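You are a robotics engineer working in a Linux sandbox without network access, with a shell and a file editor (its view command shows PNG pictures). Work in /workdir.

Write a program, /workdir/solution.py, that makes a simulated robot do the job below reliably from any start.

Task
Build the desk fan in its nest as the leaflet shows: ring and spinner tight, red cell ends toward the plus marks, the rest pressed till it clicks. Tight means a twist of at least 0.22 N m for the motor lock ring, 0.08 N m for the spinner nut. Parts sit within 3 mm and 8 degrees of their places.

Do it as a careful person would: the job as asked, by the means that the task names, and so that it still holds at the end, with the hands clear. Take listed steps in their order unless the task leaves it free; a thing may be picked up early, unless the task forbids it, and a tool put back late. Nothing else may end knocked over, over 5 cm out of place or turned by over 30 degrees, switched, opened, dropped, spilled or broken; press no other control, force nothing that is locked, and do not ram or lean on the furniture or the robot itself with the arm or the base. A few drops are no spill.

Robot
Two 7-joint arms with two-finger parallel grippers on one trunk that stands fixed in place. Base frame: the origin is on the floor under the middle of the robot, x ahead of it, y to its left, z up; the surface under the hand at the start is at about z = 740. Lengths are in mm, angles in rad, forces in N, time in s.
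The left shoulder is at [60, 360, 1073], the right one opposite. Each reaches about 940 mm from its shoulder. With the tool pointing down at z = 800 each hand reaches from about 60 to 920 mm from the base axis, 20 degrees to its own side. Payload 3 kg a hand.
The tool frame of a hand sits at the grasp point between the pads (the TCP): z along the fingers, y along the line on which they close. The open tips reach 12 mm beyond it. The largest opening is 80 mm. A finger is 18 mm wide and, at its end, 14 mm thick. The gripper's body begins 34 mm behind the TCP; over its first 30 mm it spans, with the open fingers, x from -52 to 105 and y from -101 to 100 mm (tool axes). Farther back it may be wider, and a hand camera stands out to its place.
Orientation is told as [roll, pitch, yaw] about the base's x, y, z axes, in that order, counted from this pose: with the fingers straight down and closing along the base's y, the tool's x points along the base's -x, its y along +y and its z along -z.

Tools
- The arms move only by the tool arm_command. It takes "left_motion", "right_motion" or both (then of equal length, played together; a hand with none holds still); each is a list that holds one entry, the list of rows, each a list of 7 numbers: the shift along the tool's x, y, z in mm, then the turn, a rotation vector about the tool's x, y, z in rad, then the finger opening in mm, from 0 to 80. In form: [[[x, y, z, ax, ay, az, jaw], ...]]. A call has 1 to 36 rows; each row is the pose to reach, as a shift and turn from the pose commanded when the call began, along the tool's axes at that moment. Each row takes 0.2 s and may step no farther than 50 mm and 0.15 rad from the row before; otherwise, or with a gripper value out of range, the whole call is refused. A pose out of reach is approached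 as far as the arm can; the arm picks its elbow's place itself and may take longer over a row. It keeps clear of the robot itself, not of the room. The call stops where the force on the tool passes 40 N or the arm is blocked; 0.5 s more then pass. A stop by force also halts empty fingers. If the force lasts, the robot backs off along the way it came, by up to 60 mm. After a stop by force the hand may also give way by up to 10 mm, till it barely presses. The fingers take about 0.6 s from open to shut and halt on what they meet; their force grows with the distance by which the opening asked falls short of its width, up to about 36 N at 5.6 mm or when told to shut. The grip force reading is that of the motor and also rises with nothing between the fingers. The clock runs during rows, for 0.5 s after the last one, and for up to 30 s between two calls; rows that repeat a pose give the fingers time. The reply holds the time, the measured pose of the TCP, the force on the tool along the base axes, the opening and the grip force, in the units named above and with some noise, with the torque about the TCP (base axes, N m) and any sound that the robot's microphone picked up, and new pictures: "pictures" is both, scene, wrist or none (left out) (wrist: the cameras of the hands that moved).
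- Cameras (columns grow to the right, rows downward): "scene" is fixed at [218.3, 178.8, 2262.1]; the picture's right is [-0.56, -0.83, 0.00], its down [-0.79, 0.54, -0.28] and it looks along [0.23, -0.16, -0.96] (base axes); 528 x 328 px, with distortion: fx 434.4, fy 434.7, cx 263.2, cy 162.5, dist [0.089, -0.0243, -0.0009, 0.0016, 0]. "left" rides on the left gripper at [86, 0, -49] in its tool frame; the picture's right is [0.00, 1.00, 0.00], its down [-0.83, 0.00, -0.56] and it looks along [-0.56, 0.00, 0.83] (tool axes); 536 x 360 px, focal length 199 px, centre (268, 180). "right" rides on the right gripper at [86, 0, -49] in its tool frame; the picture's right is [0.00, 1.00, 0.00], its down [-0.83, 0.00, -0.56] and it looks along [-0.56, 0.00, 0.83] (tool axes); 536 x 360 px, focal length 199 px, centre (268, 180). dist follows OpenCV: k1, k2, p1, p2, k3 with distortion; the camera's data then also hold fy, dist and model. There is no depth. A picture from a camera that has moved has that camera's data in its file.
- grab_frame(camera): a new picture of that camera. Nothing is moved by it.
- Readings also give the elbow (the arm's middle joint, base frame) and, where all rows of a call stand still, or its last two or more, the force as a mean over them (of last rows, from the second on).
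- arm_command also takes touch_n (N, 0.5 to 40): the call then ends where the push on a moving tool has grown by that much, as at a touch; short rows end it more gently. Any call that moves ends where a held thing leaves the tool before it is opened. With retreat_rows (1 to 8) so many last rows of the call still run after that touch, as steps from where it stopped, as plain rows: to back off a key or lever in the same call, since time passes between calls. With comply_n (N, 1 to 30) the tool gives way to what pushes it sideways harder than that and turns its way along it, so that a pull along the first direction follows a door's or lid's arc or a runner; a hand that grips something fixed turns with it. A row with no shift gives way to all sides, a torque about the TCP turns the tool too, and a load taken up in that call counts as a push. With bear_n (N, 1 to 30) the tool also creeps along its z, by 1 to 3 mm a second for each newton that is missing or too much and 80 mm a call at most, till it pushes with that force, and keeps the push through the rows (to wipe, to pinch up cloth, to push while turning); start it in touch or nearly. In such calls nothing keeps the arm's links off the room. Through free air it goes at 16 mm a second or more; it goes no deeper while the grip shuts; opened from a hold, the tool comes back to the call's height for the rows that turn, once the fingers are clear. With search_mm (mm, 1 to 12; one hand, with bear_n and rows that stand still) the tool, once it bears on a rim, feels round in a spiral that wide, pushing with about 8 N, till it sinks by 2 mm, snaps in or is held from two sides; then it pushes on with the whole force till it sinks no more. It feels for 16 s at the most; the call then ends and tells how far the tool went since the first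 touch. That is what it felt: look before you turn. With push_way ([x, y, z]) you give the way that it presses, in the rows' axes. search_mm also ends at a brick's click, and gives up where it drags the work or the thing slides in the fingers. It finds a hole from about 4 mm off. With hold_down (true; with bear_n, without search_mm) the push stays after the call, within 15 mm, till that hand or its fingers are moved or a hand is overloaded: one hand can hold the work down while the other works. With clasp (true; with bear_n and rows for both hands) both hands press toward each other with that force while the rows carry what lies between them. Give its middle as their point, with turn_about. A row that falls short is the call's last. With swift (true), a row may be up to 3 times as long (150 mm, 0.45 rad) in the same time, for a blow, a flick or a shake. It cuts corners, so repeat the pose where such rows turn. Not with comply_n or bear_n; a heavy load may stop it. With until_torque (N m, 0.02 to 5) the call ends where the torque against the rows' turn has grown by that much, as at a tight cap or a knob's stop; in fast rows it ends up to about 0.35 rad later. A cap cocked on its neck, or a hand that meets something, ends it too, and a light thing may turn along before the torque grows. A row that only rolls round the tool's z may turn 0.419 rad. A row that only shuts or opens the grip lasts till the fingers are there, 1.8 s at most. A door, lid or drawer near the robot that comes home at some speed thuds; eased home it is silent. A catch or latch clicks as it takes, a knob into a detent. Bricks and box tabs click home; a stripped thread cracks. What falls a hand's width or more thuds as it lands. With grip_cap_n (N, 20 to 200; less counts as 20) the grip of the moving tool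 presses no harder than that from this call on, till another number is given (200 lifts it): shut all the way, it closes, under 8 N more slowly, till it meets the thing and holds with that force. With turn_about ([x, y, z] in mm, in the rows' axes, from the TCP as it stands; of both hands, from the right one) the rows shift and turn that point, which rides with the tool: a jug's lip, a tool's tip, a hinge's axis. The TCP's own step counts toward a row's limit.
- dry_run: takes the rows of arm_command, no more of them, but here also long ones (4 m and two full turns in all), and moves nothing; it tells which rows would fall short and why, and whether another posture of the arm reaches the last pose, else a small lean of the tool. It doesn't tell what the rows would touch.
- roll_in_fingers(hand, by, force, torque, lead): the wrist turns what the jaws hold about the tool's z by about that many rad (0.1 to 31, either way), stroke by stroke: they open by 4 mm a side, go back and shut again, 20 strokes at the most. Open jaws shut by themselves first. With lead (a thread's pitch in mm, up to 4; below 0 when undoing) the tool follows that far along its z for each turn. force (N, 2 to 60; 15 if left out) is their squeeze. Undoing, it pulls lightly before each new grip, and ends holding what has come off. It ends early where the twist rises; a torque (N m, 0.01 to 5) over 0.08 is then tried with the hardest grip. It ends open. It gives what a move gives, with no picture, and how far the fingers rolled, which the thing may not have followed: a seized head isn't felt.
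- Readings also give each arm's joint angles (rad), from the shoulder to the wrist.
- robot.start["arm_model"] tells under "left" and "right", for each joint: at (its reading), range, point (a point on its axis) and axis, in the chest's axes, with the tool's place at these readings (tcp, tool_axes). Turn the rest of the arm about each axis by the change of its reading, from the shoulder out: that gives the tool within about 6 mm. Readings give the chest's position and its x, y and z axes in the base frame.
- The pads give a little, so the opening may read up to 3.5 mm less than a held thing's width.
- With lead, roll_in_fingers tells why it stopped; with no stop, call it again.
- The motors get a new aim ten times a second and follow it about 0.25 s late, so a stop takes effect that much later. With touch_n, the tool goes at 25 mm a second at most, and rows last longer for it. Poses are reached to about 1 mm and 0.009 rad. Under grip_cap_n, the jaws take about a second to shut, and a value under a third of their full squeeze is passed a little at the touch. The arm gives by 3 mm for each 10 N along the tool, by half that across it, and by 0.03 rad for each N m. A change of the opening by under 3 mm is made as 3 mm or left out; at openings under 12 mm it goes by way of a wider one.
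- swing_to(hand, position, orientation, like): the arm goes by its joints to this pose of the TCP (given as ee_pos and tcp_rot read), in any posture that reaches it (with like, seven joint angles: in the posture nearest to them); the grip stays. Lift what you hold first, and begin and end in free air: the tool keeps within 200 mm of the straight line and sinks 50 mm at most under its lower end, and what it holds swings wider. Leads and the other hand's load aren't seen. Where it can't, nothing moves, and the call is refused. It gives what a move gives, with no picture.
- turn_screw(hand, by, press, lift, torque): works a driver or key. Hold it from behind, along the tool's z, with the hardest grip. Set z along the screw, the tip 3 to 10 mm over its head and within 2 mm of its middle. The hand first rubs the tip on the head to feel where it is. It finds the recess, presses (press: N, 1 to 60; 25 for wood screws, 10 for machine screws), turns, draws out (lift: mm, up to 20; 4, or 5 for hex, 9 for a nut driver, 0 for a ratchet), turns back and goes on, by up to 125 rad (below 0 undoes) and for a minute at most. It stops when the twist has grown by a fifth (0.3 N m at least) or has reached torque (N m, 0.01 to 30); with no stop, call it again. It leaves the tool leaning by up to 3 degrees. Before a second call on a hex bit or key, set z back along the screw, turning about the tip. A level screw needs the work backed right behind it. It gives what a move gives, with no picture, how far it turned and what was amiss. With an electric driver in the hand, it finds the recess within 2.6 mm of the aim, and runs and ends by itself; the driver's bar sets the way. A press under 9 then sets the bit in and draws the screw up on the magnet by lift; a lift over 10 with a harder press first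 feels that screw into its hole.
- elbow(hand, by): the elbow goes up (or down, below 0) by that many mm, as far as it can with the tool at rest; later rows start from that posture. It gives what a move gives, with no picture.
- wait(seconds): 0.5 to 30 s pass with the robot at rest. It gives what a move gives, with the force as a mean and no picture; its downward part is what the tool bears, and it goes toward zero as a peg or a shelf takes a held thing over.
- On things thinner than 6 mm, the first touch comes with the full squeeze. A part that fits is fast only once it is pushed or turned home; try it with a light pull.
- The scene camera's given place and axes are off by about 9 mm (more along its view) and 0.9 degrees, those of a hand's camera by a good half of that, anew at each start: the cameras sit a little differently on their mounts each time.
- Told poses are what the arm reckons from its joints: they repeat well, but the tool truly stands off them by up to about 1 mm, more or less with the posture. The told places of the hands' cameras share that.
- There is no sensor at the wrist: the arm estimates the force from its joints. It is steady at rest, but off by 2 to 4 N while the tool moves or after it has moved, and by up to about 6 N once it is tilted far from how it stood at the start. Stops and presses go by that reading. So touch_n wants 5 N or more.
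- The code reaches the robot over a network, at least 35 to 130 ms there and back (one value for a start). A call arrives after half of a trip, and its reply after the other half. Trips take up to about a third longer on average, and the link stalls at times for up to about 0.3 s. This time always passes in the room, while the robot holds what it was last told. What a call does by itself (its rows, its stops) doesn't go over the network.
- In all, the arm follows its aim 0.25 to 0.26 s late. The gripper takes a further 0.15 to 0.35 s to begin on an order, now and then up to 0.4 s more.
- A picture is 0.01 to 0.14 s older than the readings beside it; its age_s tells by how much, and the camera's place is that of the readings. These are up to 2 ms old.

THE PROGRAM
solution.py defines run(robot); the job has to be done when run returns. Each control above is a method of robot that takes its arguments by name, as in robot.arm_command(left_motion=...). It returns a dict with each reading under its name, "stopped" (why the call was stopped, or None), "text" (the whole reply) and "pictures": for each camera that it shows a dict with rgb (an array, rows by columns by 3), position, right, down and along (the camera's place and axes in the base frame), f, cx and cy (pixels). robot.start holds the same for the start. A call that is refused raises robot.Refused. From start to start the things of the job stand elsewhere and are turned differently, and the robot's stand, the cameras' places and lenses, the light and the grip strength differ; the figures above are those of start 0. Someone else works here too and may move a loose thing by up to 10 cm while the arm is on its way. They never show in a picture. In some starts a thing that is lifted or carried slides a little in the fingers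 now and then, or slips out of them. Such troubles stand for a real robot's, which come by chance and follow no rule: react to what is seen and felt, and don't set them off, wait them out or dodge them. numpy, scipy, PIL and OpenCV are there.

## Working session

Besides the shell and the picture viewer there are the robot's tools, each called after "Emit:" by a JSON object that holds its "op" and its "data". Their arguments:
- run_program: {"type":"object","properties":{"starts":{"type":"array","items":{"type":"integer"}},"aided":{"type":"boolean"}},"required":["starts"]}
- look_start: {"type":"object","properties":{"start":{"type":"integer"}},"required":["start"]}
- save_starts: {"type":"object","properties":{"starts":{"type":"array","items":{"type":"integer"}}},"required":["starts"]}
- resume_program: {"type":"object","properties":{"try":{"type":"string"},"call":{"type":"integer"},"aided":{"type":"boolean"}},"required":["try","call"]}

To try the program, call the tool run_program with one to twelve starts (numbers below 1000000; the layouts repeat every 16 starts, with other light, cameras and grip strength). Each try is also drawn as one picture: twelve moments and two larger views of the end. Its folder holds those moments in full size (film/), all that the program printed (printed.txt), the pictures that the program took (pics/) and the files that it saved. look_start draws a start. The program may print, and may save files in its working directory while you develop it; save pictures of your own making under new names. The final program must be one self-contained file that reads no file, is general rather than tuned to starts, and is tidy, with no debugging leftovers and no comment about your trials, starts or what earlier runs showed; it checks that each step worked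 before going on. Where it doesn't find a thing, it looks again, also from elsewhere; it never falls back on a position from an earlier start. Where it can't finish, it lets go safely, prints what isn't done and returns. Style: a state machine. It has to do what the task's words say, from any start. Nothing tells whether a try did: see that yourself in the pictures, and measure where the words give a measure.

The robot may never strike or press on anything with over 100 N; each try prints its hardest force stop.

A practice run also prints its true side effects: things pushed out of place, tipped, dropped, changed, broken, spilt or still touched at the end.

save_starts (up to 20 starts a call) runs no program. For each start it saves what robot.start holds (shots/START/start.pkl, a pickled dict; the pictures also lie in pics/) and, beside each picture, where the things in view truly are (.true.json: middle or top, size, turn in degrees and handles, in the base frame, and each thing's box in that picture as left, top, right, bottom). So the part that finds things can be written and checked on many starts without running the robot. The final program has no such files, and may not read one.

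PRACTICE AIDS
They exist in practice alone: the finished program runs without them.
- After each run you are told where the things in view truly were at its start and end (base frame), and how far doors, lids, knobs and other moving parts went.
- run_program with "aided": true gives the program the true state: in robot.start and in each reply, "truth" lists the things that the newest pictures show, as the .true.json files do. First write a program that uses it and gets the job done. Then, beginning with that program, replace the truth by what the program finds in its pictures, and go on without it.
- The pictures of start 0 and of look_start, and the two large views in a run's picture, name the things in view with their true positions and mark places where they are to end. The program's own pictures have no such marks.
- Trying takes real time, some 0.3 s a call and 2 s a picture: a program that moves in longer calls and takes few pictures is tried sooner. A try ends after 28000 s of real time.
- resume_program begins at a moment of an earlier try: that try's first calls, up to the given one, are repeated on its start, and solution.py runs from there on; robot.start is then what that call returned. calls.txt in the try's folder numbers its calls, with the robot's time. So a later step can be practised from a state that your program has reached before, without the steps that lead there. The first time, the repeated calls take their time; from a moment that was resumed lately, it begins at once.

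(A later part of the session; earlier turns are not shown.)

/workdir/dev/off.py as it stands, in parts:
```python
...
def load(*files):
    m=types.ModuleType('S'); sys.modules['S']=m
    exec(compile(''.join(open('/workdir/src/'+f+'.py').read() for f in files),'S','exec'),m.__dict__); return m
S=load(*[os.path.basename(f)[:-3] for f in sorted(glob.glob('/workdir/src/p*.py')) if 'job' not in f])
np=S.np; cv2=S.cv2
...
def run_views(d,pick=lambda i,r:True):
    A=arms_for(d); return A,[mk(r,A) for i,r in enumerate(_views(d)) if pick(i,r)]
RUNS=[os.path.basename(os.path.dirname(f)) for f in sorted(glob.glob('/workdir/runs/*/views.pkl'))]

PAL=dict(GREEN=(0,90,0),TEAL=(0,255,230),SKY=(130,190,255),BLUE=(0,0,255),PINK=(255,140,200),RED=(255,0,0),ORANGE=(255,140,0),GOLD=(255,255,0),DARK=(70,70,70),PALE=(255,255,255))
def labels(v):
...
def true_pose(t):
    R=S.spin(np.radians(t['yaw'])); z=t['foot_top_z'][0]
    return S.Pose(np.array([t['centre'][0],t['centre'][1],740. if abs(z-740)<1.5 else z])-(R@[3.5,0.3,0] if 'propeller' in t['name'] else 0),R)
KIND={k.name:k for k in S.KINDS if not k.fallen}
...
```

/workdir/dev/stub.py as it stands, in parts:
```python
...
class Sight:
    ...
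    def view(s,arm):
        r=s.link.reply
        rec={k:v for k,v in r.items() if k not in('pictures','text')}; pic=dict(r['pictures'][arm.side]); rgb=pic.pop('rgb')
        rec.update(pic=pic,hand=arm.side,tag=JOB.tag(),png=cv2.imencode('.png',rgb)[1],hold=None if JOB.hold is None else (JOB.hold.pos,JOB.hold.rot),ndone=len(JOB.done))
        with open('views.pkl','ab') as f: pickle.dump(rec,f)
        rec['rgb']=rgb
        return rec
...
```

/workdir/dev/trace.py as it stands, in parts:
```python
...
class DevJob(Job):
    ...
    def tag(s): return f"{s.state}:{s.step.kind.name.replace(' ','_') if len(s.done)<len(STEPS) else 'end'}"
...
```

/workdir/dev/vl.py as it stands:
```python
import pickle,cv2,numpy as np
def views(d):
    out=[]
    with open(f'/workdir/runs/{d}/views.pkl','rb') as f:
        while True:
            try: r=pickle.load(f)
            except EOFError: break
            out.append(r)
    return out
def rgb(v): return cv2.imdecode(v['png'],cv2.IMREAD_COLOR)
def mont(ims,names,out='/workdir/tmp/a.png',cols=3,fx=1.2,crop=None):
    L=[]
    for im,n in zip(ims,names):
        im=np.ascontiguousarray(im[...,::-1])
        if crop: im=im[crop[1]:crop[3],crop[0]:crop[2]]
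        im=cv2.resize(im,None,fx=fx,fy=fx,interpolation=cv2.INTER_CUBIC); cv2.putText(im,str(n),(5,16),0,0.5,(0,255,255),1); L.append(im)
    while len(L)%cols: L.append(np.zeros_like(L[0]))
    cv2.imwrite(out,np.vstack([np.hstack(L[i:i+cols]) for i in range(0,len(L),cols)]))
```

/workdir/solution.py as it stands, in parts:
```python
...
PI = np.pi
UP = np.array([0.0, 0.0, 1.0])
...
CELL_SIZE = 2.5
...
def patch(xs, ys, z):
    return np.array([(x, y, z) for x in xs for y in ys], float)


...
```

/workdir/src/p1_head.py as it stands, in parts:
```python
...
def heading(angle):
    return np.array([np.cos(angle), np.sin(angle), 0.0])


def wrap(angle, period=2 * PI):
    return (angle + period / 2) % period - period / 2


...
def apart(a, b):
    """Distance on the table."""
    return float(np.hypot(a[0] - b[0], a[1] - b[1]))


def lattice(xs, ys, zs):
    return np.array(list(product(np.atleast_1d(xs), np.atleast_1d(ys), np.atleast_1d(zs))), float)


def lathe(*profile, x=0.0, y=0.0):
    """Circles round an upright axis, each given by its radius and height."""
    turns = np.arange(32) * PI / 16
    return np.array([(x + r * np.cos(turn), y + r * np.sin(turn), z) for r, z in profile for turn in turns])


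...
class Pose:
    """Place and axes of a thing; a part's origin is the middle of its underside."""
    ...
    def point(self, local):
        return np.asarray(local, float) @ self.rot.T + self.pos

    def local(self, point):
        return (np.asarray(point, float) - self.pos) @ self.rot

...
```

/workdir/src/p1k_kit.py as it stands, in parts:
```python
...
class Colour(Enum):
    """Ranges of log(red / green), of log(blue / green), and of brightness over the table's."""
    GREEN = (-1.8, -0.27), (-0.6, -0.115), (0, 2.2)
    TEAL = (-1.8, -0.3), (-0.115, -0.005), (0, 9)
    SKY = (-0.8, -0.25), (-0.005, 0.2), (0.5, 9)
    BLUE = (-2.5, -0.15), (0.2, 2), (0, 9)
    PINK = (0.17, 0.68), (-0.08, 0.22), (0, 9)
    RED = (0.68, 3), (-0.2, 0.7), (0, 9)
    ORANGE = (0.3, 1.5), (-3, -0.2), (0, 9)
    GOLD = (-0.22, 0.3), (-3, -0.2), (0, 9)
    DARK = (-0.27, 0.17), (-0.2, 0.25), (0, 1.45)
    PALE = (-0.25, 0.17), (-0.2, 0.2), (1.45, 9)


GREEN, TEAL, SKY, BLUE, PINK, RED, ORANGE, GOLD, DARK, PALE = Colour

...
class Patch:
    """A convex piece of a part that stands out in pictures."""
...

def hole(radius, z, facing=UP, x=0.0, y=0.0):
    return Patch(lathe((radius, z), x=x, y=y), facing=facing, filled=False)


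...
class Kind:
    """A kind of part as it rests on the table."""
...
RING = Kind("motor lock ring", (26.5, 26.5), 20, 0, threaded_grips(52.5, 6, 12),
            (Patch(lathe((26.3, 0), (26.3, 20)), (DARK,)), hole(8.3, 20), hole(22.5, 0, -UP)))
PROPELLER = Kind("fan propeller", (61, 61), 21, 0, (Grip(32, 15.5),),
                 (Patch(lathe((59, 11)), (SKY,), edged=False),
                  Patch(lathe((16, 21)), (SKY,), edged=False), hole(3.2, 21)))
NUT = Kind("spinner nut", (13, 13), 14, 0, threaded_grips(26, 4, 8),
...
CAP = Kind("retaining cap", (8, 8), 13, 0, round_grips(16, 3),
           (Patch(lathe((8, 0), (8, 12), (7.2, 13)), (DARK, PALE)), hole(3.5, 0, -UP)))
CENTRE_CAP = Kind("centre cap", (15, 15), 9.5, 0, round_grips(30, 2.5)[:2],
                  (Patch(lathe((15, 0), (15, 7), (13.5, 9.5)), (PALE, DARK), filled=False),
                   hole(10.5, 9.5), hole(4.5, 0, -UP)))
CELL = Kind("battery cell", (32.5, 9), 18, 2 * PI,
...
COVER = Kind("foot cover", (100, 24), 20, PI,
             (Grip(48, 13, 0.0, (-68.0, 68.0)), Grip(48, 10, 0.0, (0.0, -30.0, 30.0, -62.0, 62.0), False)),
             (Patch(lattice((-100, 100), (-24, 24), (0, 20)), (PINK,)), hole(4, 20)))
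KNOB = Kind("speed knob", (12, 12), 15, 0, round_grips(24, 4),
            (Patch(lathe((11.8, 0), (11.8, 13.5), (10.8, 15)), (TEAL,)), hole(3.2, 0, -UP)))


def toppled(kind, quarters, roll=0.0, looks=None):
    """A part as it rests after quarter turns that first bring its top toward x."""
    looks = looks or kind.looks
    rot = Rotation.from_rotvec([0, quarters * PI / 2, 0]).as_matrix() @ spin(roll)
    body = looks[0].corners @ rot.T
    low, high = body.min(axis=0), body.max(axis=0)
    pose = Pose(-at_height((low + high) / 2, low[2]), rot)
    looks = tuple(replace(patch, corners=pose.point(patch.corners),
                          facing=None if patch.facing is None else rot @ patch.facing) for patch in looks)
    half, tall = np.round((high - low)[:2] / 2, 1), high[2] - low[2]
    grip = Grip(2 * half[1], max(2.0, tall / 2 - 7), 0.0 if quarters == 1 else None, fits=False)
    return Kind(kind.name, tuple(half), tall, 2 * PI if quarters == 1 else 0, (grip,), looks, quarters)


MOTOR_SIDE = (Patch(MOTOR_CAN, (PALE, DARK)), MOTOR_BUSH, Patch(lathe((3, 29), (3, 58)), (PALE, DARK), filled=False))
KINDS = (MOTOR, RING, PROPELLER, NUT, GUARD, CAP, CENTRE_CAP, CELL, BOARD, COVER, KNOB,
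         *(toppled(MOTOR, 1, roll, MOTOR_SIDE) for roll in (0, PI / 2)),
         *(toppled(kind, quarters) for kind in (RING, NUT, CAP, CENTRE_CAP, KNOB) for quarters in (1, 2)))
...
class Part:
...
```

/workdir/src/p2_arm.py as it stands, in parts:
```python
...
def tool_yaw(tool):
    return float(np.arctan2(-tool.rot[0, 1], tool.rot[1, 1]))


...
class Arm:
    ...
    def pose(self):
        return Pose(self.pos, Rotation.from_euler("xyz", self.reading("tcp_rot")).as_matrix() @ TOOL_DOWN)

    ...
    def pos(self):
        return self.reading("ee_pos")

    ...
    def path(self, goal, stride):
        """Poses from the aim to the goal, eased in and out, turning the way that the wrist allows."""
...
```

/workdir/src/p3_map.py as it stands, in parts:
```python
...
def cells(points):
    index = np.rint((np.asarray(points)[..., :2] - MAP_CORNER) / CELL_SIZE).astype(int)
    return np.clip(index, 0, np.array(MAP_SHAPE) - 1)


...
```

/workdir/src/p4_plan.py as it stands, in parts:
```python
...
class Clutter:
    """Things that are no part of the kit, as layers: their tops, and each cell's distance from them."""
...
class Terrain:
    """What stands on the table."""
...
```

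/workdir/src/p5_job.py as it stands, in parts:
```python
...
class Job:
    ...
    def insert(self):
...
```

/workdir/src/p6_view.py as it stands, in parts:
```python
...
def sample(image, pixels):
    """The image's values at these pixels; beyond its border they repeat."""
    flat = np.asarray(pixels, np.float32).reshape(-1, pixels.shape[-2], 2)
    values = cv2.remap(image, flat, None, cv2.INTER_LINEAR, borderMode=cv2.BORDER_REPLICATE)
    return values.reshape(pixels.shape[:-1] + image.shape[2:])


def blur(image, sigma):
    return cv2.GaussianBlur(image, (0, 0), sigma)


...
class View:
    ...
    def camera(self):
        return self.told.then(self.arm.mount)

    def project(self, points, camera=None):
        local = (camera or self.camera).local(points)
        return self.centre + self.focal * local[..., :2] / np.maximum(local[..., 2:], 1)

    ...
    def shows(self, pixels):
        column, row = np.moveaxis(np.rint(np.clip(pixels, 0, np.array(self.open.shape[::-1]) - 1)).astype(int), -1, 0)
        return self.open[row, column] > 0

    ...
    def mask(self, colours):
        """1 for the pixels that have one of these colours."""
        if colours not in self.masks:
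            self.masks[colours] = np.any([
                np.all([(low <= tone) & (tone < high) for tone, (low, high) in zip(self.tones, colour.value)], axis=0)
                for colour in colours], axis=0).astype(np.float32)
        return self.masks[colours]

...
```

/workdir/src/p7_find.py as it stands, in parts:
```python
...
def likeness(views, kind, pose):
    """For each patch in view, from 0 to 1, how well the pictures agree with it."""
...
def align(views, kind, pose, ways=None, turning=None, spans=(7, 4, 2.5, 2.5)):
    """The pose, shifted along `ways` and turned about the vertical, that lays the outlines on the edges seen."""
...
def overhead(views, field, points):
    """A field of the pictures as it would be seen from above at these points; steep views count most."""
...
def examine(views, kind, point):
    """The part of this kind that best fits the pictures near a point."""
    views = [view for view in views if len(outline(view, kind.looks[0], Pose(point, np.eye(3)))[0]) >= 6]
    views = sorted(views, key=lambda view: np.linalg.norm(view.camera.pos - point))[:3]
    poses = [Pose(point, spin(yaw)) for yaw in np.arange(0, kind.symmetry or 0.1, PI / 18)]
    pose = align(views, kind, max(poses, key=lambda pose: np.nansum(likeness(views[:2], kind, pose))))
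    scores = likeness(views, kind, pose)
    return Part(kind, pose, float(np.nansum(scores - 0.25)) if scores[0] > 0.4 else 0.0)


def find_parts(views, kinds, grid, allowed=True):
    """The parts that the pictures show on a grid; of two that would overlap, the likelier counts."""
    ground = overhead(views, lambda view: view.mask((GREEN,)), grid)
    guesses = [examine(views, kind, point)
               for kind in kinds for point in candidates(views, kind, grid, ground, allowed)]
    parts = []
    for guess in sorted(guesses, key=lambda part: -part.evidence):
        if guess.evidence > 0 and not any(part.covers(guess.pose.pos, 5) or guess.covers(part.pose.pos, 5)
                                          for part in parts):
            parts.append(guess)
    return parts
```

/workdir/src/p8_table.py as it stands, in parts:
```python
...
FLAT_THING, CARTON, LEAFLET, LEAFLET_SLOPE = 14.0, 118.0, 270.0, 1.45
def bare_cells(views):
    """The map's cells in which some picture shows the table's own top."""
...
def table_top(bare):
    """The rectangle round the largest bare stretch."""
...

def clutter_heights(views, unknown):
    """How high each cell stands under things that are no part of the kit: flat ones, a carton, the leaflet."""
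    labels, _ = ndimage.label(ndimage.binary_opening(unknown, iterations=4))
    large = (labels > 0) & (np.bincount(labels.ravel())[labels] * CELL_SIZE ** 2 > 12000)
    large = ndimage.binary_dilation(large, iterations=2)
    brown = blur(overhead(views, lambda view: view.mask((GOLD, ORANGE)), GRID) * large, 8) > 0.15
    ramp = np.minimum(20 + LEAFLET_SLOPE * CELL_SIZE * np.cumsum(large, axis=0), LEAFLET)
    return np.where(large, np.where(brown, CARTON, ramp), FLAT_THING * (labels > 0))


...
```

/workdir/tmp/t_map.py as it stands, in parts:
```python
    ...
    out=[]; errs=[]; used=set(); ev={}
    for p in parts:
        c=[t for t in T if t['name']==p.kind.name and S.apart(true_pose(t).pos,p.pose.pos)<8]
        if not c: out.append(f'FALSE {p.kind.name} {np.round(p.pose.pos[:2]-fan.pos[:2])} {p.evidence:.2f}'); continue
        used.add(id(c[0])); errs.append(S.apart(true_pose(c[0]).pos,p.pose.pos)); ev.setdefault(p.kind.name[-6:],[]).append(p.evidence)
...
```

View /workdir/tmp/a.png

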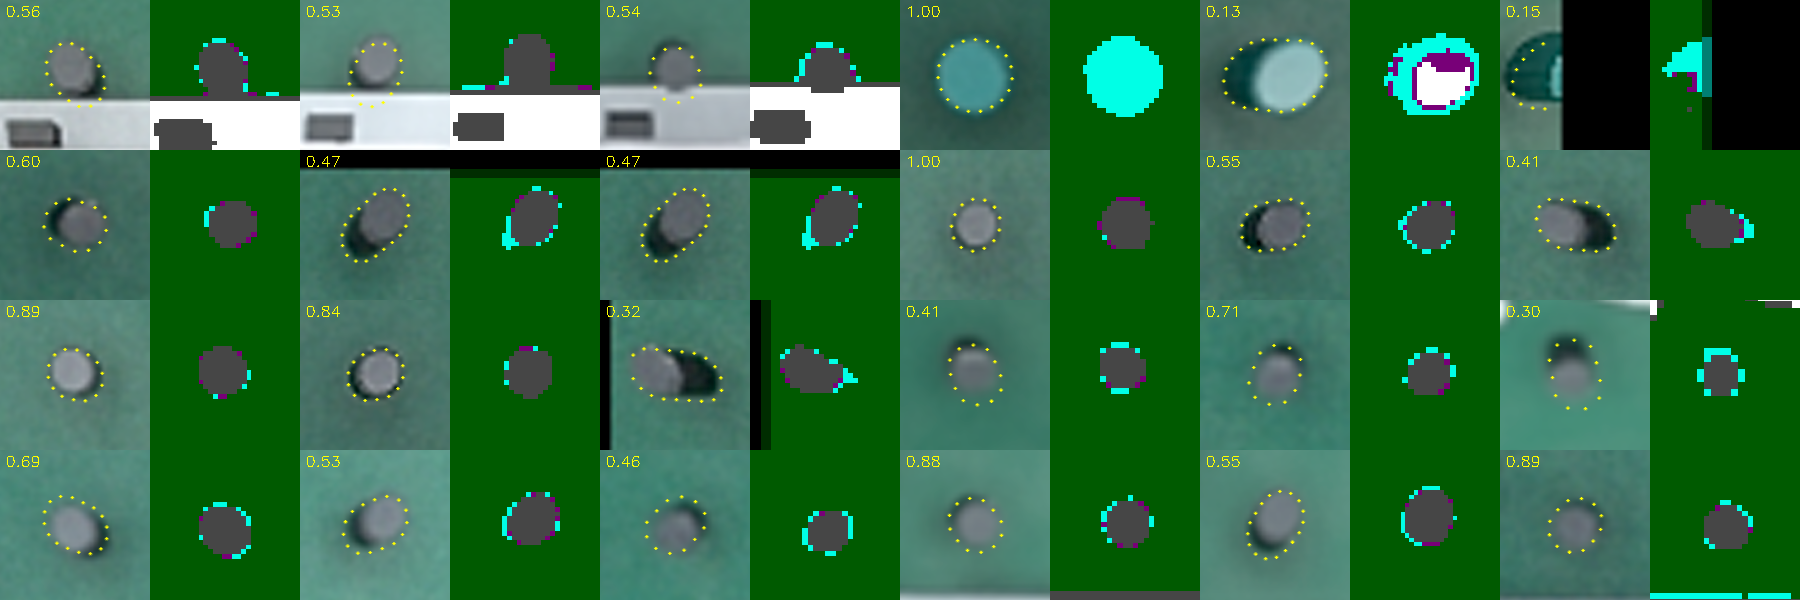

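```bash
cd /workdir && cat > tmp/t_top.py <<'EOF'
import sys; sys.path.insert(0,'dev')
from off import *
R={}
for d in RUNS:
    A,V=run_views(d,lambda i,r:i<8 or r['tag'].startswith('approach'))
    cal=pickle.load(open(f'runs/{d}/cal.pkl','rb')); fan=S.Pose(*cal['fanleft'])
    for v in V:
        def add(n,p):
            px=v.project(np.array([p]))
            if v.shows(px)[0] and S.apart(p,v.camera.pos)<1.2*(v.camera.pos[2]-740) and v.camera.local(p)[2]>50: R.setdefault(n,[]).append([float(S.sample(t,px)[0]) for t in v.tones])
        for t in v.truth:
            if t['name'] in KIND and t['foot_top_z'][0]<742 and t['tilt']<5:
                k=KIND[t['name']]; off={'motor lock ring':17,'foot cover':30,'fan propeller':10,'front guard':13,'fan motor':-9.5}.get(k.name,0)
                z={'front guard':40,'fan motor':25}.get(k.name,k.tall)
                if k.name!='speed board': add(k.name,true_pose(t).point([off,0,z]))
        for p in ([-158,0,6],[-158,80,6],[0,105,6],[0,-105,6]): add('plate',fan.point(p))
for n,a in R.items():
    a=np.array(a); print(f'{n:16}',len(a),*[np.round(np.percentile(a[:,i],[0.5,3,50,97,99.5]),2) for i in range(3)])
EOF
python3 -W ignore tmp/t_top.py
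```

```text
front guard      105 [0.2  0.27 0.37 0.41 0.41] [0.04 0.06 0.09 0.1  0.11] [1.88 2.04 2.48 2.93 3.02]
centre cap       103 [-0.01  0.    0.03  0.1   0.11] [-0.08 -0.07  0.    0.02  0.02] [1.77 1.99 2.51 2.96 3.15]
retaining cap    427 [-0.15 -0.08 -0.01  0.03  0.04] [-0.05 -0.02  0.01  0.04  0.05] [0.57 0.65 0.87 1.5  1.89]
foot cover       84 [0.07 0.14 0.36 0.4  0.41] [-0.01  0.06  0.09  0.1   0.1 ] [1.97 2.02 2.53 2.95 3.05]
speed knob       127 [-1.14 -1.12 -0.88 -0.36 -0.27] [-0.07 -0.06 -0.05 -0.04 -0.03] [1.27 1.35 1.79 2.1  2.44]
plate            448 [-0.02 -0.02 -0.    0.03  0.05] [-0.01 -0.01  0.01  0.02  0.03] [0.79 1.05 1.66 2.33 2.63]
fan motor        123 [-0.11 -0.02  0.04  0.08  0.11] [-0.21 -0.14 -0.07 -0.03 -0.02] [0.85 1.02 1.8  2.81 3.06]
fan propeller    110 [-0.48 -0.47 -0.41 -0.26 -0.22] [-0.04  0.01  0.06  0.07  0.07] [1.62 1.68 2.19 2.51 2.7 ]
motor lock ring  123 [-0.07 -0.03 -0.    0.01  0.02] [-0.01 -0.    0.02  0.04  0.05] [0.57 0.59 0.84 0.98 1.05]
spinner nut      120 [0.28 0.34 0.58 0.65 0.66] [-1.07 -1.02 -0.76 -0.31 -0.29] [1.67 1.97 2.47 2.87 2.98]
battery cell     220 [-1.49 -1.33 -0.9  -0.5  -0.43] [0.27 0.35 0.54 0.63 0.64] [1.7  1.88 2.32 2.77 2.9 ]
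```

```bash
cd /workdir && cat > dev/ed.py <<'EOF'
def sub(f,a,b,n=1):
    f='/workdir/src/'+f if '/' not in f else f
    s=open(f).read(); assert a in s,(f,a); open(f,'w').write(s.replace(a,b) if n==0 else s.replace(a,b,n))
EOF
python3 - <<'EOF'
import sys; sys.path.insert(0,'dev')
from ed import sub
f='p1k_kit.py'
sub(f,"""    PINK = (0.17, 0.68)""","""    MINT = (-0.3, -0.1), (-0.115, 0.12), (1.45, 9)
    PINK = (0.14, 0.68)""")
sub(f,"""    DARK = (-0.27, 0.17), (-0.2, 0.25), (0, 1.45)
    PALE = (-0.25, 0.17), (-0.2, 0.2), (1.45, 9)
""","""    BLACK = (-1.8, 0.17), (-0.6, 0.25), (0, 0.5)
    DARK = (-0.27, 0.14), (-0.2, 0.25), (0, 1.65)
    PALE = (-0.25, 0.14), (-0.2, 0.2), (1.45, 9)
""")
sub(f,"GREEN, TEAL, SKY, BLUE, PINK, RED, ORANGE, GOLD, DARK, PALE = Colour","GREEN, TEAL, SKY, BLUE, MINT, PINK, RED, ORANGE, GOLD, BLACK, DARK, PALE = Colour")
sub(f,"(26.3, 20)), (DARK,))","(26.3, 20)), (DARK, BLACK))")
sub(f,"(7.2, 13)), (DARK, PALE))","(7.2, 13)), (DARK, BLACK))")
sub(f,"(10.8, 15)), (TEAL,))","(10.8, 15)), (TEAL, MINT))")
sub(f,"(59, 11)), (SKY,)","(59, 11)), (SKY, MINT)")
sub(f,"(16, 21)), (SKY,)","(16, 21)), (SKY, MINT)")
sub(f,"""

def toppled(""","""HOLDER = Kind("cell holder", (36, 26), 10, PI, (), (Patch(lattice((-36, 36), (-26, 26), (0, 6)), (DARK, BLACK)),))


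def toppled(""")
sub(f,"BOARD, COVER, KNOB,\n","BOARD, COVER, KNOB, HOLDER,\n")
f='p8_table.py'
s=open('src/'+f).read()
s=s[:s.index('def clutter_heights')]+'''def large_things(views, large):
    """The height of each cell under the things at the table's back: a brown carton and the leaning leaflet."""
    brown = blur(overhead(views, lambda view: view.mask((GOLD, ORANGE)), GRID) * large, 8) > 0.15
    ramp = np.minimum(20 + LEAFLET_SLOPE * CELL_SIZE * np.cumsum(large, axis=0), LEAFLET)
    return large * np.where(brown, CARTON, ramp)


def map_table(views, fan, done, kinds):
    """The loose parts, the clutter, and the cells on which a part may be set down."""
    def taken(parts, margin):
        gaps = Terrain(Clutter(), fan, done, parts).gaps(GRID[::2, ::2].reshape(-1, 3)).min(axis=1)
        return (gaps < margin).reshape(GRID[::2, ::2].shape[:2]).repeat(2, axis=0).repeat(2, axis=1)

    bare = bare_cells(views)
    top = table_top(bare)
    inner = ndimage.binary_erosion(top, iterations=6)
    covered = ndimage.binary_opening(~bare & ~taken([], 25), iterations=2)
    core = ndimage.maximum_filter(ndimage.minimum_filter(ndimage.binary_closing(covered, iterations=2), 47), 47)
    large = ndimage.binary_opening(ndimage.binary_dilation(core, iterations=8, mask=covered) & inner, iterations=6)
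    large = ndimage.maximum_filter(large, 5)
    parts = find_parts(views, kinds, GRID, inner & ~large & ~taken([], 2))
    flat = ndimage.binary_opening(inner & ~bare & ~taken(parts, 12), iterations=4)
    heights = np.maximum(large_things(views, large), FLAT_THING * flat)
    return parts, Clutter(heights), ndimage.binary_erosion(top, iterations=16)


'''
open('src/'+f,'w').write(s)
sub('p7_find.py','np.nansum(scores - 0.25)','np.nansum(scores - 0.25)')
s=open('dev/off.py').read().replace("PAL=dict(","PAL=dict(MINT=(180,255,200),BLACK=(0,0,0),"); open('dev/off.py','w').write(s)
s=open('tmp/t_map.py').read().replace("    for p in parts:\n","    for p in parts:\n        if p.kind is S.HOLDER and S.apart(p.pose.pos,fan.point([-70,-345,0]))<8: continue\n"); open('tmp/t_map.py','w').write(s)
EOF
python3 -W ignore tmp/t_map.py
```

```text
011_start2 | 15 | 8.1s maxerr 2.3 | d knob:0.43 re cap:0.50 | FALSE fan motor [196. 124.] 0.05
011_start8 | 15 | 6.8s maxerr 3.4 |  | FALSE fan motor [213. 146.] 0.02 | MISSED front guard [709.0, 360.0, 763.0]
012_start0 | 15 | 7.1s maxerr 1.4 |  | FALSE fan motor [208. 212.] 0.03 | MISSED front guard [743.0, 258.0, 763.0]
012_start1 | 15 | 7.7s maxerr 2.9 | d knob:0.45 ng cap:0.37
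012_start11 | 15 | 8.0s maxerr 2.1 | re cap:0.50
012_start3 | 15 | 7.5s maxerr 2.2 |  | FALSE fan motor [224. 200.] 0.21 | FALSE fan motor [218.  58.] 0.03 | MISSED front guard [781.0, 219.0, 763.0]
012_start5 | 15 | 7.5s maxerr 1.8 |  | YAW speed board -0.68 | FALSE fan motor [230. 179.] 0.17 | FALSE fan motor [226.  42.] 0.09 | MISSED front guard [836.0, 306.0, 763.0]
012_start8 | 15 | 7.3s maxerr 2.2 | re cap:0.49 | MISSED front guard [709.0, 360.0, 763.0]
013_start10 | 15 | 8.3s maxerr 1.7 | re cap:0.47 | FALSE fan motor [230. 120.] 0.04 | MISSED retaining cap [382.0, 7.0, 746.0]
013_start12 | 15 | 8.0s maxerr 2.6 |  | FALSE retaining cap [ 359. -381.] 0.50
013_start13 | 15 | 7.2s maxerr 3.7 |  board:0.36 | YAW speed board -0.85 | FALSE fan motor [195.  90.] 0.20 | FALSE fan motor [189. -46.] 0.05 | MISSED front guard [807.0, 325.0, 763.0]
013_start14 | 15 | 7.5s maxerr 2.4 | ng cap:0.43 re cap:0.49 | MISSED front guard [731.0, 274.0, 763.0]
013_start15 | 15 | 7.2s maxerr 1.8 |  | YAW speed board -0.72 | FALSE fan motor [208. 205.] 0.15 | MISSED front guard [695.0, 255.0, 763.0]
013_start2 | 15 | 8.1s maxerr 2.4 | d knob:0.48 | FALSE fan motor [196. 127.] 0.06
013_start4 | 15 | 7.8s maxerr 1.5 | 
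013_start6 | 15 | 7.3s maxerr 1.3 | ng cap:0.38 | MISSED front guard [544.0, 352.0, 763.0]
013_start7 | 15 | 8.0s maxerr 2.7 | re cap:0.48 | FALSE retaining cap [-71. 462.] 0.50 | FALSE fan motor [ 231. -400.] 0.02 | FALSE fan motor [222.  61.] 0.01
013_start9 | 15 | 7.4s maxerr 2.1 |  | MISSED front guard [614.0, 356.0, 763.0]
```

View /workdir/tmp/a.png

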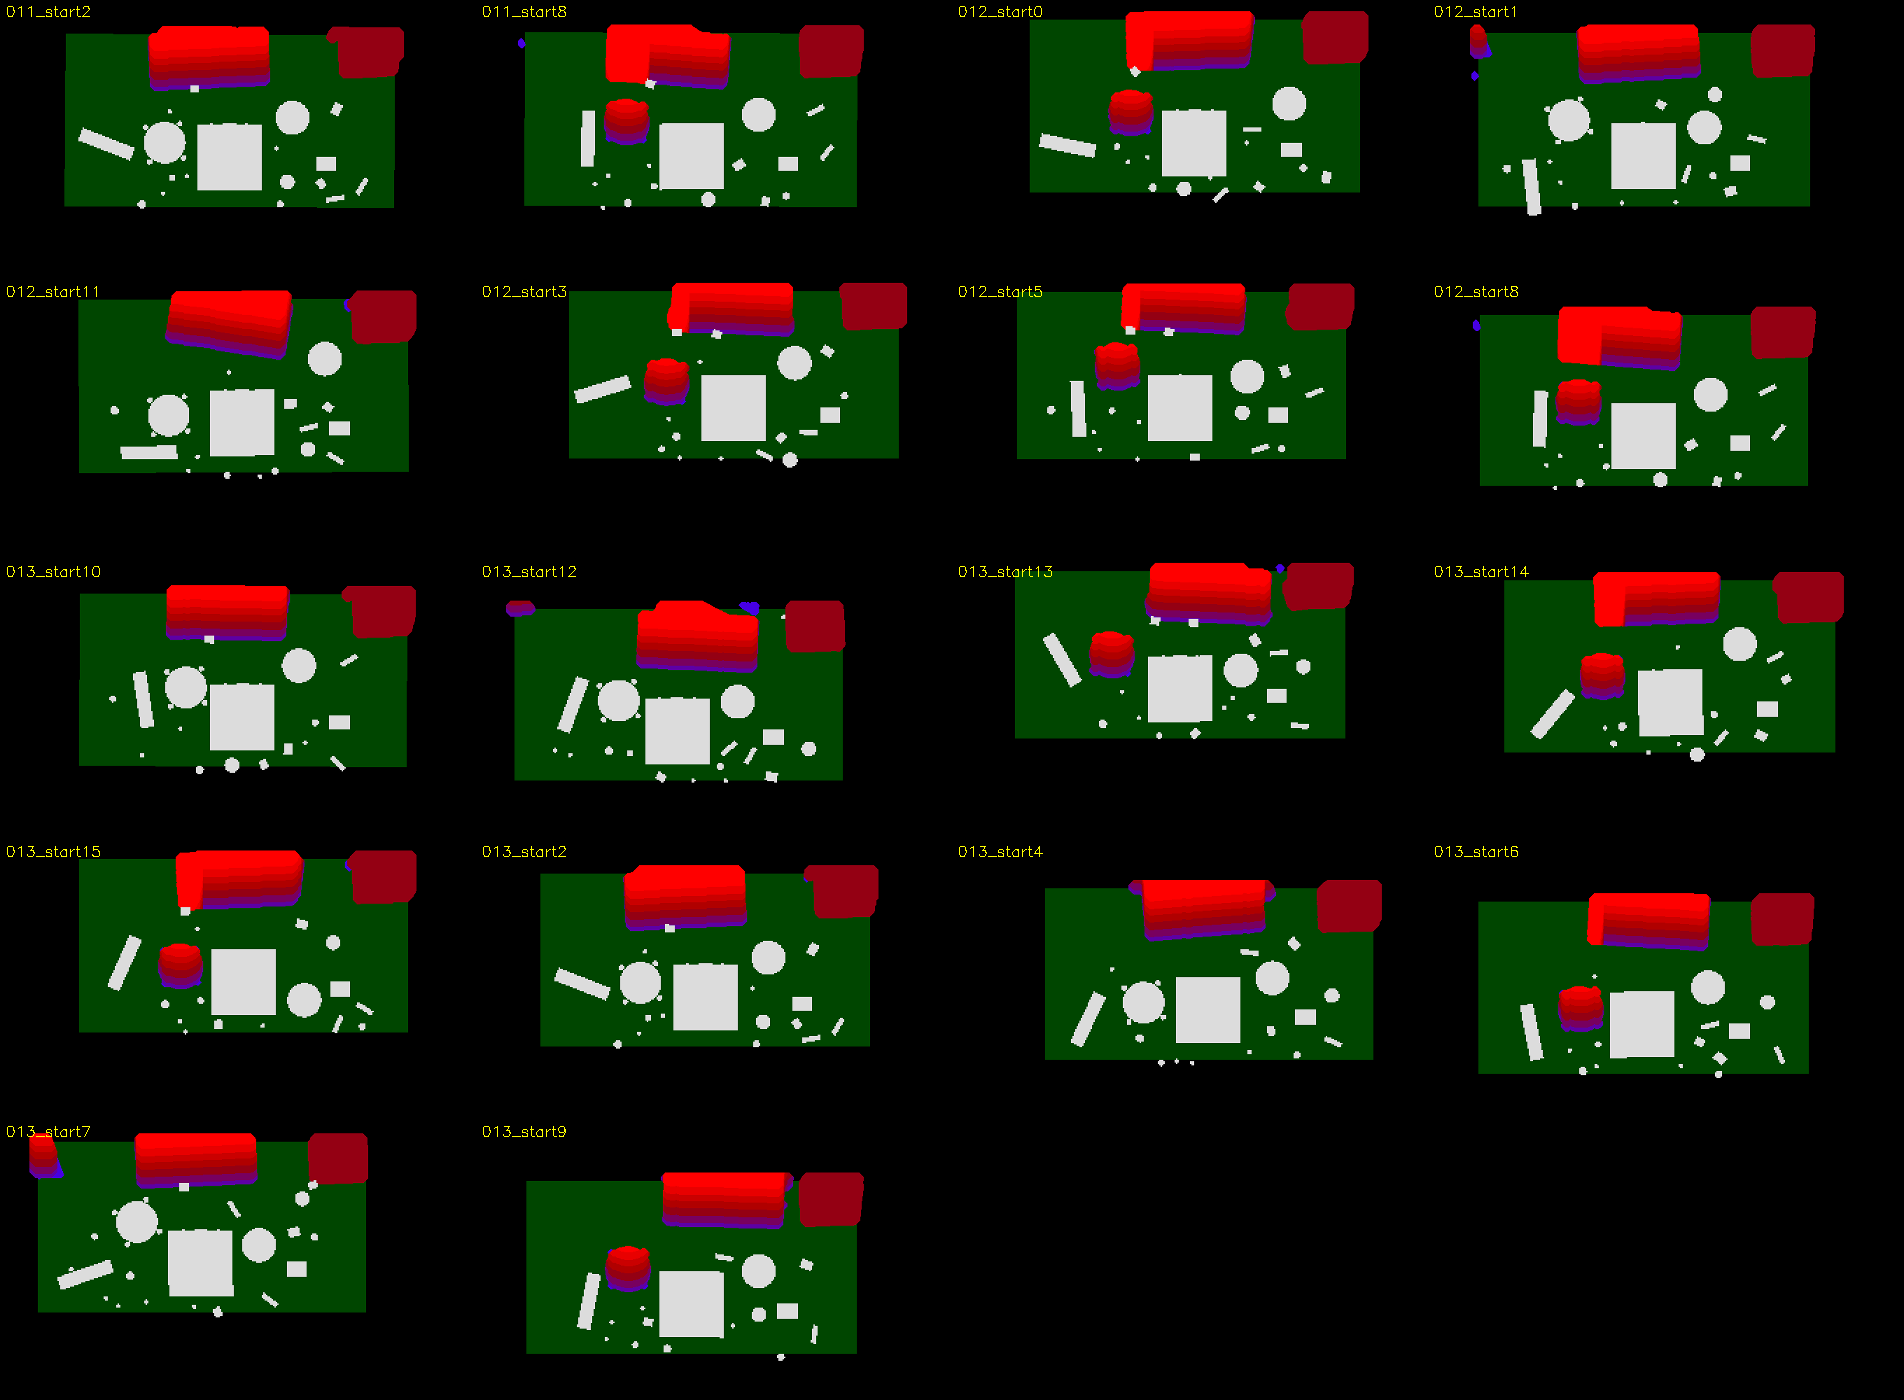

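```bash
cd /workdir && python3 - <<'EOF'
import sys; sys.path.insert(0,'dev')
from ed import sub
f='p8_table.py'
s=open('src/'+f).read()
s=s[:s.index('def large_things')]+'''def large_things(views, unknown):
    """The height of each cell under the things at the table's back: a brown carton and the leaning leaflet."""
    labels, _ = ndimage.label(ndimage.binary_opening(unknown, iterations=7))
    large = (labels > 0) & (np.bincount(labels.ravel())[labels] * CELL_SIZE ** 2 > 12000)
    large = ndimage.maximum_filter(ndimage.binary_dilation(large, iterations=7, mask=unknown), 5)
    brown = blur(overhead(views, lambda view: view.mask((GOLD, ORANGE)), GRID) * large, 8) > 0.15
    ramp = np.minimum(20 + LEAFLET_SLOPE * CELL_SIZE * np.cumsum(large, axis=0), LEAFLET)
    return large * np.where(brown, CARTON, ramp)


def map_table(views, fan, done, kinds):
    """The loose parts, the clutter, and the cells on which a part may be set down."""
    def clear_of(parts, margin):
        gaps = Terrain(Clutter(), fan, done, parts).gaps(GRID[::2, ::2].reshape(-1, 3)).min(axis=1)
        return (gaps > margin).reshape(GRID[::2, ::2].shape[:2]).repeat(2, axis=0).repeat(2, axis=1)

    bare = bare_cells(views)
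    top = table_top(bare)
    inner = ndimage.binary_erosion(top, iterations=3)
    parts = find_parts(views, [kind for kind in kinds if kind.radius > 55], GRID, inner & clear_of([], 2))
    heights = large_things(views, inner & ~bare & clear_of(parts, 15))
    parts += find_parts(views, [kind for kind in kinds if kind.radius <= 55], GRID,
                        inner & clear_of(parts, 2) & (heights == 0))
    flat = ndimage.binary_opening(inner & ~bare & clear_of(parts, 12), iterations=4)
    return parts, Clutter(np.maximum(heights, FLAT_THING * flat)), ndimage.binary_erosion(top, iterations=16)


'''
open('src/'+f,'w').write(s)
sub('p7_find.py','guess.evidence > 0 and','guess.evidence > 0.25 and')
EOF
python3 -W ignore tmp/t_map.py
```

```text
011_start2 | 15 | 8.4s maxerr 2.3 | d knob:0.43 re cap:0.50 | FALSE fan motor [ 78. 619.] 0.25
011_start8 | 15 | 8.3s maxerr 3.4 | 
012_start0 | 15 | 8.0s maxerr 1.4 |  | FALSE retaining cap [ 438. -354.] 0.25
012_start1 | 15 | 7.7s maxerr 2.9 | d knob:0.45 ng cap:0.37
012_start11 | 15 | 7.5s maxerr 2.1 | re cap:0.50
012_start3 | 15 | 7.0s maxerr 2.2 | 
012_start5 | 15 | 7.6s maxerr 1.8 |  | YAW speed board -0.68
012_start8 | 15 | 7.0s maxerr 2.2 | re cap:0.49
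013_start10 | 15 | 7.5s maxerr 1.7 | re cap:0.47 | FALSE centre cap [-252.  -17.] 0.41 | MISSED retaining cap [382.0, 7.0, 746.0]
013_start12 | 15 | 8.0s maxerr 2.6 |  | FALSE retaining cap [ 359. -381.] 0.50
013_start13 | 15 | 7.8s maxerr 3.7 |  board:0.36 | YAW speed board -0.85
013_start14 | 15 | 7.8s maxerr 2.4 | ng cap:0.43 re cap:0.49
013_start15 | 15 | 7.9s maxerr 1.8 |  | YAW speed board -0.72
013_start2 | 15 | 7.4s maxerr 2.4 | d knob:0.48
013_start4 | 15 | 7.0s maxerr 1.5 | 
013_start6 | 15 | 7.1s maxerr 1.3 | ng cap:0.38
013_start7 | 15 | 7.2s maxerr 2.7 | re cap:0.48 | FALSE retaining cap [-71. 462.] 0.50
013_start9 | 15 | 6.6s maxerr 2.1 | 
```

```bash
cd /workdir && python3 - <<'EOF'
import sys; sys.path.insert(0,'dev')
from ed import sub
f='p1k_kit.py'
sub(f,"(DARK, BLACK)), hole(3.5, 0, -UP)))","(DARK, BLACK)), face(5, 13, DARK, PALE), hole(3.5, 0, -UP)))")
sub(f,"hole(10.5, 9.5), hole(4.5, 0, -UP)","face(9, 9.5, PALE), hole(10.5, 9.5), hole(4.5, 0, -UP)")
sub(f,"Patch(lathe((16, 21)), (SKY, MINT), edged=False), hole","face(16, 21, SKY, MINT), hole")
sub(f,'''def hole(''','''def face(radius, z, *colours):
    return Patch(lathe((radius, z)), colours, UP, edged=False)


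def hole(''')
sub('p7_find.py','guess.evidence > 0.25 and','guess.evidence > 0.28 and')
EOF
python3 -W ignore tmp/t_map.py
cat > tmp/t_ref.py <<'EOF'
import sys; sys.path.insert(0,'dev')
from off import *
R={}
for d in RUNS:
    if d.startswith('013'): continue
    A,V=run_views(d,lambda i,r:r['tag'].startswith(('approach','pick','insert')))
    for i,v in enumerate(V):
        if not v.tag.startswith('pick'): continue
        name=v.tag.split(':')[1].replace('_',' '); k=KIND[name]; vs=[w for w in V[i-2:i] if w.tag.startswith('approach')]
        t=min([t for t in vs[-1].truth if t['name']==name],key=lambda t:S.apart(t['centre'],v.tool.pos)); tp=true_pose(t)
        c=S.cells(tp.pos+[3,-2,0]); n=int(k.radius/2.5)+20; grid=S.GRID[max(c[0]-n,0):c[0]+n,c[1]-n:c[1]+n]
        ok=np.linalg.norm(grid-tp.pos,axis=2)<25
        row=[]
        for views,kinds in ((vs[:1],[k]),(vs,[k]),(vs,[q for q in S.KINDS if q.name==name])):
            P=S.find_parts(views,kinds,grid,ok)
            if not P: row.append(None); print('none',d,name,len(views)); continue
            p=P[0]; row.append(p)
            if p.kind is not k: print('fallen?',d,name,p.kind.fallen,round(p.evidence,2),round(row[1].evidence,2))
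        if row[0] and row[1]:
            p=row[1]; ax=S.heading(S.tool_yaw(v.tool)); side=np.cross(S.UP,ax)
            cen=S.Pose(p.pose.pos-side*(side@(p.pose.pos-v.tool.pos)),p.pose.rot)
            q=S.align([v],k,cen,[ax],False); q2=S.align([v],k,cen,None,False)
            R.setdefault(name,[]).append([(row[0].pose.pos-p.pose.pos)@ax,(p.pose.pos-tp.pos)@ax,(p.pose.pos-tp.pos)@side,(q.pos-p.pose.pos)@ax,(q2.pos-cen.pos)@side,S.wrap(p.pose.yaw-tp.yaw,k.symmetry)*57.3 if k.symmetry else 0,row[0].evidence,p.evidence])
print('first-both x | err x | err y | pick-both x | pick y | yaw | ev1 ev2')
for n,a in R.items():
    a=np.array(a); print(f'{n:16}{len(a):3}',*[f'{a[:,i].mean():5.2f}±{a[:,i].std():.2f}' for i in range(6)],np.round(a[:,6:].min(axis=0),2))
EOF
python3 -W ignore tmp/t_ref.py
```

```text
011_start2 | 15 | 7.9s maxerr 2.3 | d knob:0.43 | FALSE retaining cap [ -89. -320.] 0.96 | FALSE retaining cap [ -89. -371.] 0.95
011_start8 | 15 | 7.8s maxerr 3.4 |  | FALSE retaining cap [ -89. -372.] 1.02 | FALSE retaining cap [ -89. -321.] 0.87
012_start0 | 15 | 7.7s maxerr 1.4 |  | FALSE retaining cap [ -89. -320.] 1.02 | FALSE retaining cap [ 438. -354.] 1.00 | FALSE retaining cap [ 438. -220.] 0.90 | FALSE retaining cap [ -52. -320.] 0.86 | FALSE retaining cap [ -89. -374.] 0.80
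012_start1 | 15 | 7.4s maxerr 2.9 | d knob:0.45 | FALSE retaining cap [ -89. -372.] 1.01 | FALSE retaining cap [ -89. -322.] 0.95
012_start11 | 15 | 8.2s maxerr 2.1 |  | FALSE retaining cap [ 434. -333.] 0.99 | FALSE retaining cap [ 434. -306.] 0.91
012_start3 | 15 | 7.4s maxerr 2.2 |  | FALSE retaining cap [ -89. -320.] 1.03 | FALSE retaining cap [ -55. -320.] 0.79
012_start5 | 15 | 7.6s maxerr 1.8 |  | FALSE retaining cap [ -90. -372.] 0.99 | FALSE retaining cap [ -90. -320.] 0.96 | YAW speed board -0.68
012_start8 | 15 | 7.4s maxerr 2.2 |  | FALSE retaining cap [ -87. -371.] 1.02 | FALSE retaining cap [ -88. -321.] 0.87 | FALSE retaining cap [ -52. -371.] 0.74
013_start10 | 15 | 7.6s maxerr 3.1 |  | FALSE retaining cap [ -85. -320.] 0.99
013_start12 | 15 | 7.3s maxerr 2.6 |  | FALSE retaining cap [ -86. -317.] 0.98 | FALSE retaining cap [ -52. -318.] 0.95
013_start13 | 15 | 7.6s maxerr 3.7 |  board:0.36 | FALSE retaining cap [ -90. -321.] 1.08 | FALSE retaining cap [ -52. -319.] 0.97 | FALSE retaining cap [ -90. -372.] 0.95 | YAW speed board -0.85
013_start14 | 15 | 7.1s maxerr 2.4 |  | FALSE retaining cap [ -89. -321.] 1.02 | FALSE retaining cap [ -89. -368.] 0.92
013_start15 | 15 | 7.5s maxerr 1.8 |  | FALSE retaining cap [ -89. -320.] 1.02 | FALSE retaining cap [ -88. -370.] 0.97 | YAW speed board -0.72
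013_start2 | 15 | 7.8s maxerr 2.4 | d knob:0.48 | FALSE retaining cap [ -88. -320.] 0.98 | FALSE retaining cap [ -89. -371.] 0.93 | FALSE retaining cap [ 435. -333.] 0.92
013_start4 | 15 | 7.8s maxerr 1.5 |  | FALSE retaining cap [ -88. -319.] 0.95 | FALSE retaining cap [ -51. -318.] 0.76
013_start6 | 15 | 7.6s maxerr 1.3 |  | FALSE retaining cap [ -53. -370.] 0.98
013_start7 | 15 | 7.5s maxerr 2.7 |  | FALSE retaining cap [-71. 462.] 1.25 | FALSE retaining cap [ -88. -370.] 1.03 | FALSE retaining cap [ -88. -317.] 0.99 | FALSE retaining cap [ -52. -316.] 0.77
013_start9 | 15 | 7.7s maxerr 2.1 |  | FALSE retaining cap [ -53. -369.] 0.99 | FALSE retaining cap [ -88. -371.] 0.94 | FALSE retaining cap [ -89. -319.] 0.92
none 011_start8 front guard 1
none 012_start0 front guard 1
none 012_start0 foot cover 1
none 012_start0 foot cover 2
none 012_start0 foot cover 2
none 012_start1 front guard 1
none 012_start1 foot cover 1
none 012_start1 foot cover 2
none 012_start1 foot cover 2
none 012_start11 front guard 1
none 012_start3 front guard 1
none 012_start3 foot cover 1
none 012_start3 foot cover 2
none 012_start3 foot cover 2
none 012_start8 front guard 1
none 012_start8 foot cover 1
none 012_start8 foot cover 2
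none 012_start8 foot cover 2
first-both x | err x | err y | pick-both x | pick y | yaw | ev1 ev2
fan motor         9  0.58±0.15 -0.77±0.77  0.04±1.09 -1.63±0.58 -0.12±1.11  0.10±0.61 [1.09 1.12]
motor lock ring   9  0.07±0.12 -0.51±1.13  0.18±1.00 -0.45±0.60  0.27±1.14  0.00±0.00 [1.23 1.22]
fan propeller     9  0.69±1.98 -0.63±0.91 -0.06±1.05  0.15±0.39 -0.14±0.52  0.00±0.00 [0.79 1.92]
spinner nut       6  0.01±0.09 -0.57±1.02  0.04±0.92  0.67±0.49 -0.22±0.63  0.00±0.00 [0.37 0.46]
retaining cap    19 -0.04±0.24 -0.30±0.69  0.60±0.70 -0.05±1.40  0.27±1.95  0.00±0.00 [1.05 0.98]
centre cap        4 -0.03±0.06 -0.26±0.90  0.26±0.34  0.98±0.77  0.46±0.66  0.00±0.00 [2.15 2.16]
battery cell     11  0.19±0.40 -1.37±0.51  0.67±0.45  0.17±0.22  0.17±1.64  0.02±0.36 [0.41 0.86]
speed board       5 -0.07±0.22  0.06±0.28  0.21±1.62 -0.29±0.36  0.35±1.58  0.05±0.41 [1.98 1.8 ]
speed knob        4  0.02±0.03 -0.04±0.60  0.52±0.59  0.57±0.78  0.12±0.48  0.00±0.00 [0.68 0.61]
```

```bash
cd /workdir && python3 - <<'EOF'
import sys; sys.path.insert(0,'dev')
from ed import sub
f='p7_find.py'
sub(f,'''    scores = likeness(views, kind, pose)
    return Part(kind, pose, float(np.nansum(scores - 0.25)) if scores[0] > 0.4 else 0.0)
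''','''    scores = likeness(views, kind, pose)
    faces = np.array([not patch.edged for patch in kind.looks[1:]], bool)
    key = scores[0] * np.nanprod(scores[1:][faces])
    return Part(kind, pose, float(key - 0.25 + np.nansum(scores[1:][~faces] - 0.25)) if key > 0.35 else 0.0)


def inspect(views, kinds, near):
    """The part that close pictures show about this point, or None."""
    starts = near + np.array([(0, 0, 0), (5, 0, 0), (-5, 0, 0), (0, 5, 0), (0, -5, 0)])
    part = max((examine(views, kind, start) for kind in kinds for start in starts), key=lambda part: part.evidence)
    return part if part.evidence > 0.25 else None
''')
sub(f,'guess.evidence > 0.28 and','guess.evidence > 0.25 and')
s=open('tmp/t_ref.py').read().replace("P=S.find_parts(views,kinds,grid,ok)","P=S.inspect(views,kinds,tp.pos+[3,-2,0]); P=[P] if P else []"); open('tmp/t_ref.py','w').write(s)
EOF
(python3 -W ignore tmp/t_map.py > tmp/o1.txt &) ; time python3 -W ignore tmp/t_ref.py; sleep 100; cat tmp/o1.txt
```

```text
fallen? 011_start8 retaining cap 1 0.71 0.68
fallen? 011_start8 retaining cap 1 0.93 0.73
fallen? 012_start0 retaining cap 1 0.9 0.73
none 012_start0 retaining cap 2
none 012_start0 retaining cap 2
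fallen? 012_start1 retaining cap 1 0.64 0.64
fallen? 012_start1 retaining cap 1 0.9 0.67
fallen? 012_start3 retaining cap 1 0.81 0.51
fallen? 012_start3 retaining cap 1 0.87 0.74
fallen? 012_start3 retaining cap 1 1.03 0.74
fallen? 012_start3 retaining cap 1 0.69 0.57
first-both x | err x | err y | pick-both x | pick y | yaw | ev1 ev2
fan motor         9  0.62±0.43 -0.77±0.76  0.01±1.08 -1.62±0.61 -0.15±1.09  1.91±5.73 [0.65 1.03]
motor lock ring   9  0.06±0.15 -0.60±1.02  0.16±1.02 -0.36±0.57  0.27±1.14  0.00±0.00 [1.27 1.22]
fan propeller     9 -0.00±0.11 -0.63±0.91 -0.07±1.06  0.16±0.38 -0.14±0.52  0.00±0.00 [1.1  1.17]
spinner nut       6  0.03±0.07 -0.56±1.02  0.02±0.91  0.65±0.50 -0.21±0.64  0.00±0.00 [0.37 0.46]
front guard       6  0.04±0.28  0.04±0.56  0.63±0.47 -0.37±0.27  0.25±0.38  0.07±0.29 [3.   4.26]
retaining cap    18  0.11±0.25 -0.34±0.74  0.60±0.71 -0.01±1.36  0.31±1.59  0.00±0.00 [0.4  0.51]
centre cap        4 -0.03±0.07 -0.25±0.91  0.27±0.34  0.97±0.77  0.46±0.66  0.00±0.00 [1.4  1.41]
battery cell     11 -0.01±0.04 -1.37±0.52  0.67±0.45  0.17±0.22  0.17±1.65  0.03±0.37 [0.93 0.85]
speed board       5 -0.11±0.27  0.12±0.30  0.23±1.63 -0.26±0.35 -0.10±0.86 -0.14±0.39 [1.98 1.8 ]
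foot cover        4 -0.01±0.06 -0.41±0.35 -0.10±0.31 -0.05±0.28 -0.24±0.59  0.12±0.24 [1.5 1.5]
speed knob        4  0.04±0.03 -0.00±0.58  0.50±0.57  0.53±0.79  0.13±0.48  0.00±0.00 [0.69 0.61]
011_start2 | 15 | 7.8s maxerr 2.3 | d knob:0.43 re cap:0.50 | FALSE fan motor [ 78. 619.] 0.25
011_start8 | 15 | 7.3s maxerr 3.4 | 
012_start0 | 15 | 7.4s maxerr 1.4 |  | FALSE retaining cap [ 438. -354.] 0.25
012_start1 | 15 | 7.1s maxerr 2.9 | d knob:0.45 ng cap:0.37
012_start11 | 15 | 8.0s maxerr 2.1 | re cap:0.50
012_start3 | 15 | 8.0s maxerr 2.2 | 
012_start5 | 15 | 8.3s maxerr 1.8 |  | YAW speed board -0.68
012_start8 | 15 | 7.5s maxerr 2.2 | re cap:0.49
013_start10 | 15 | 7.8s maxerr 3.1 | ng cap:0.35 re cap:0.47
013_start12 | 15 | 7.0s maxerr 2.6 | 
013_start13 | 15 | 7.9s maxerr 3.7 |  board:0.36 | YAW speed board -0.85
013_start14 | 15 | 6.8s maxerr 2.4 | ng cap:0.35 re cap:0.49
013_start15 | 15 | 7.7s maxerr 1.8 |  | YAW speed board -0.72
013_start2 | 15 | 7.3s maxerr 2.4 | d knob:0.48
013_start4 | 15 | 7.6s maxerr 1.5 | 
013_start6 | 15 | 7.3s maxerr 1.3 | ng cap:0.38
013_start7 | 15 | 7.4s maxerr 2.7 | re cap:0.48 | FALSE retaining cap [-71. 462.] 0.50
013_start9 | 15 | 6.9s maxerr 2.1 | 
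real	1m4.996s
user	1m2.929s
sys	0m0.719s
```

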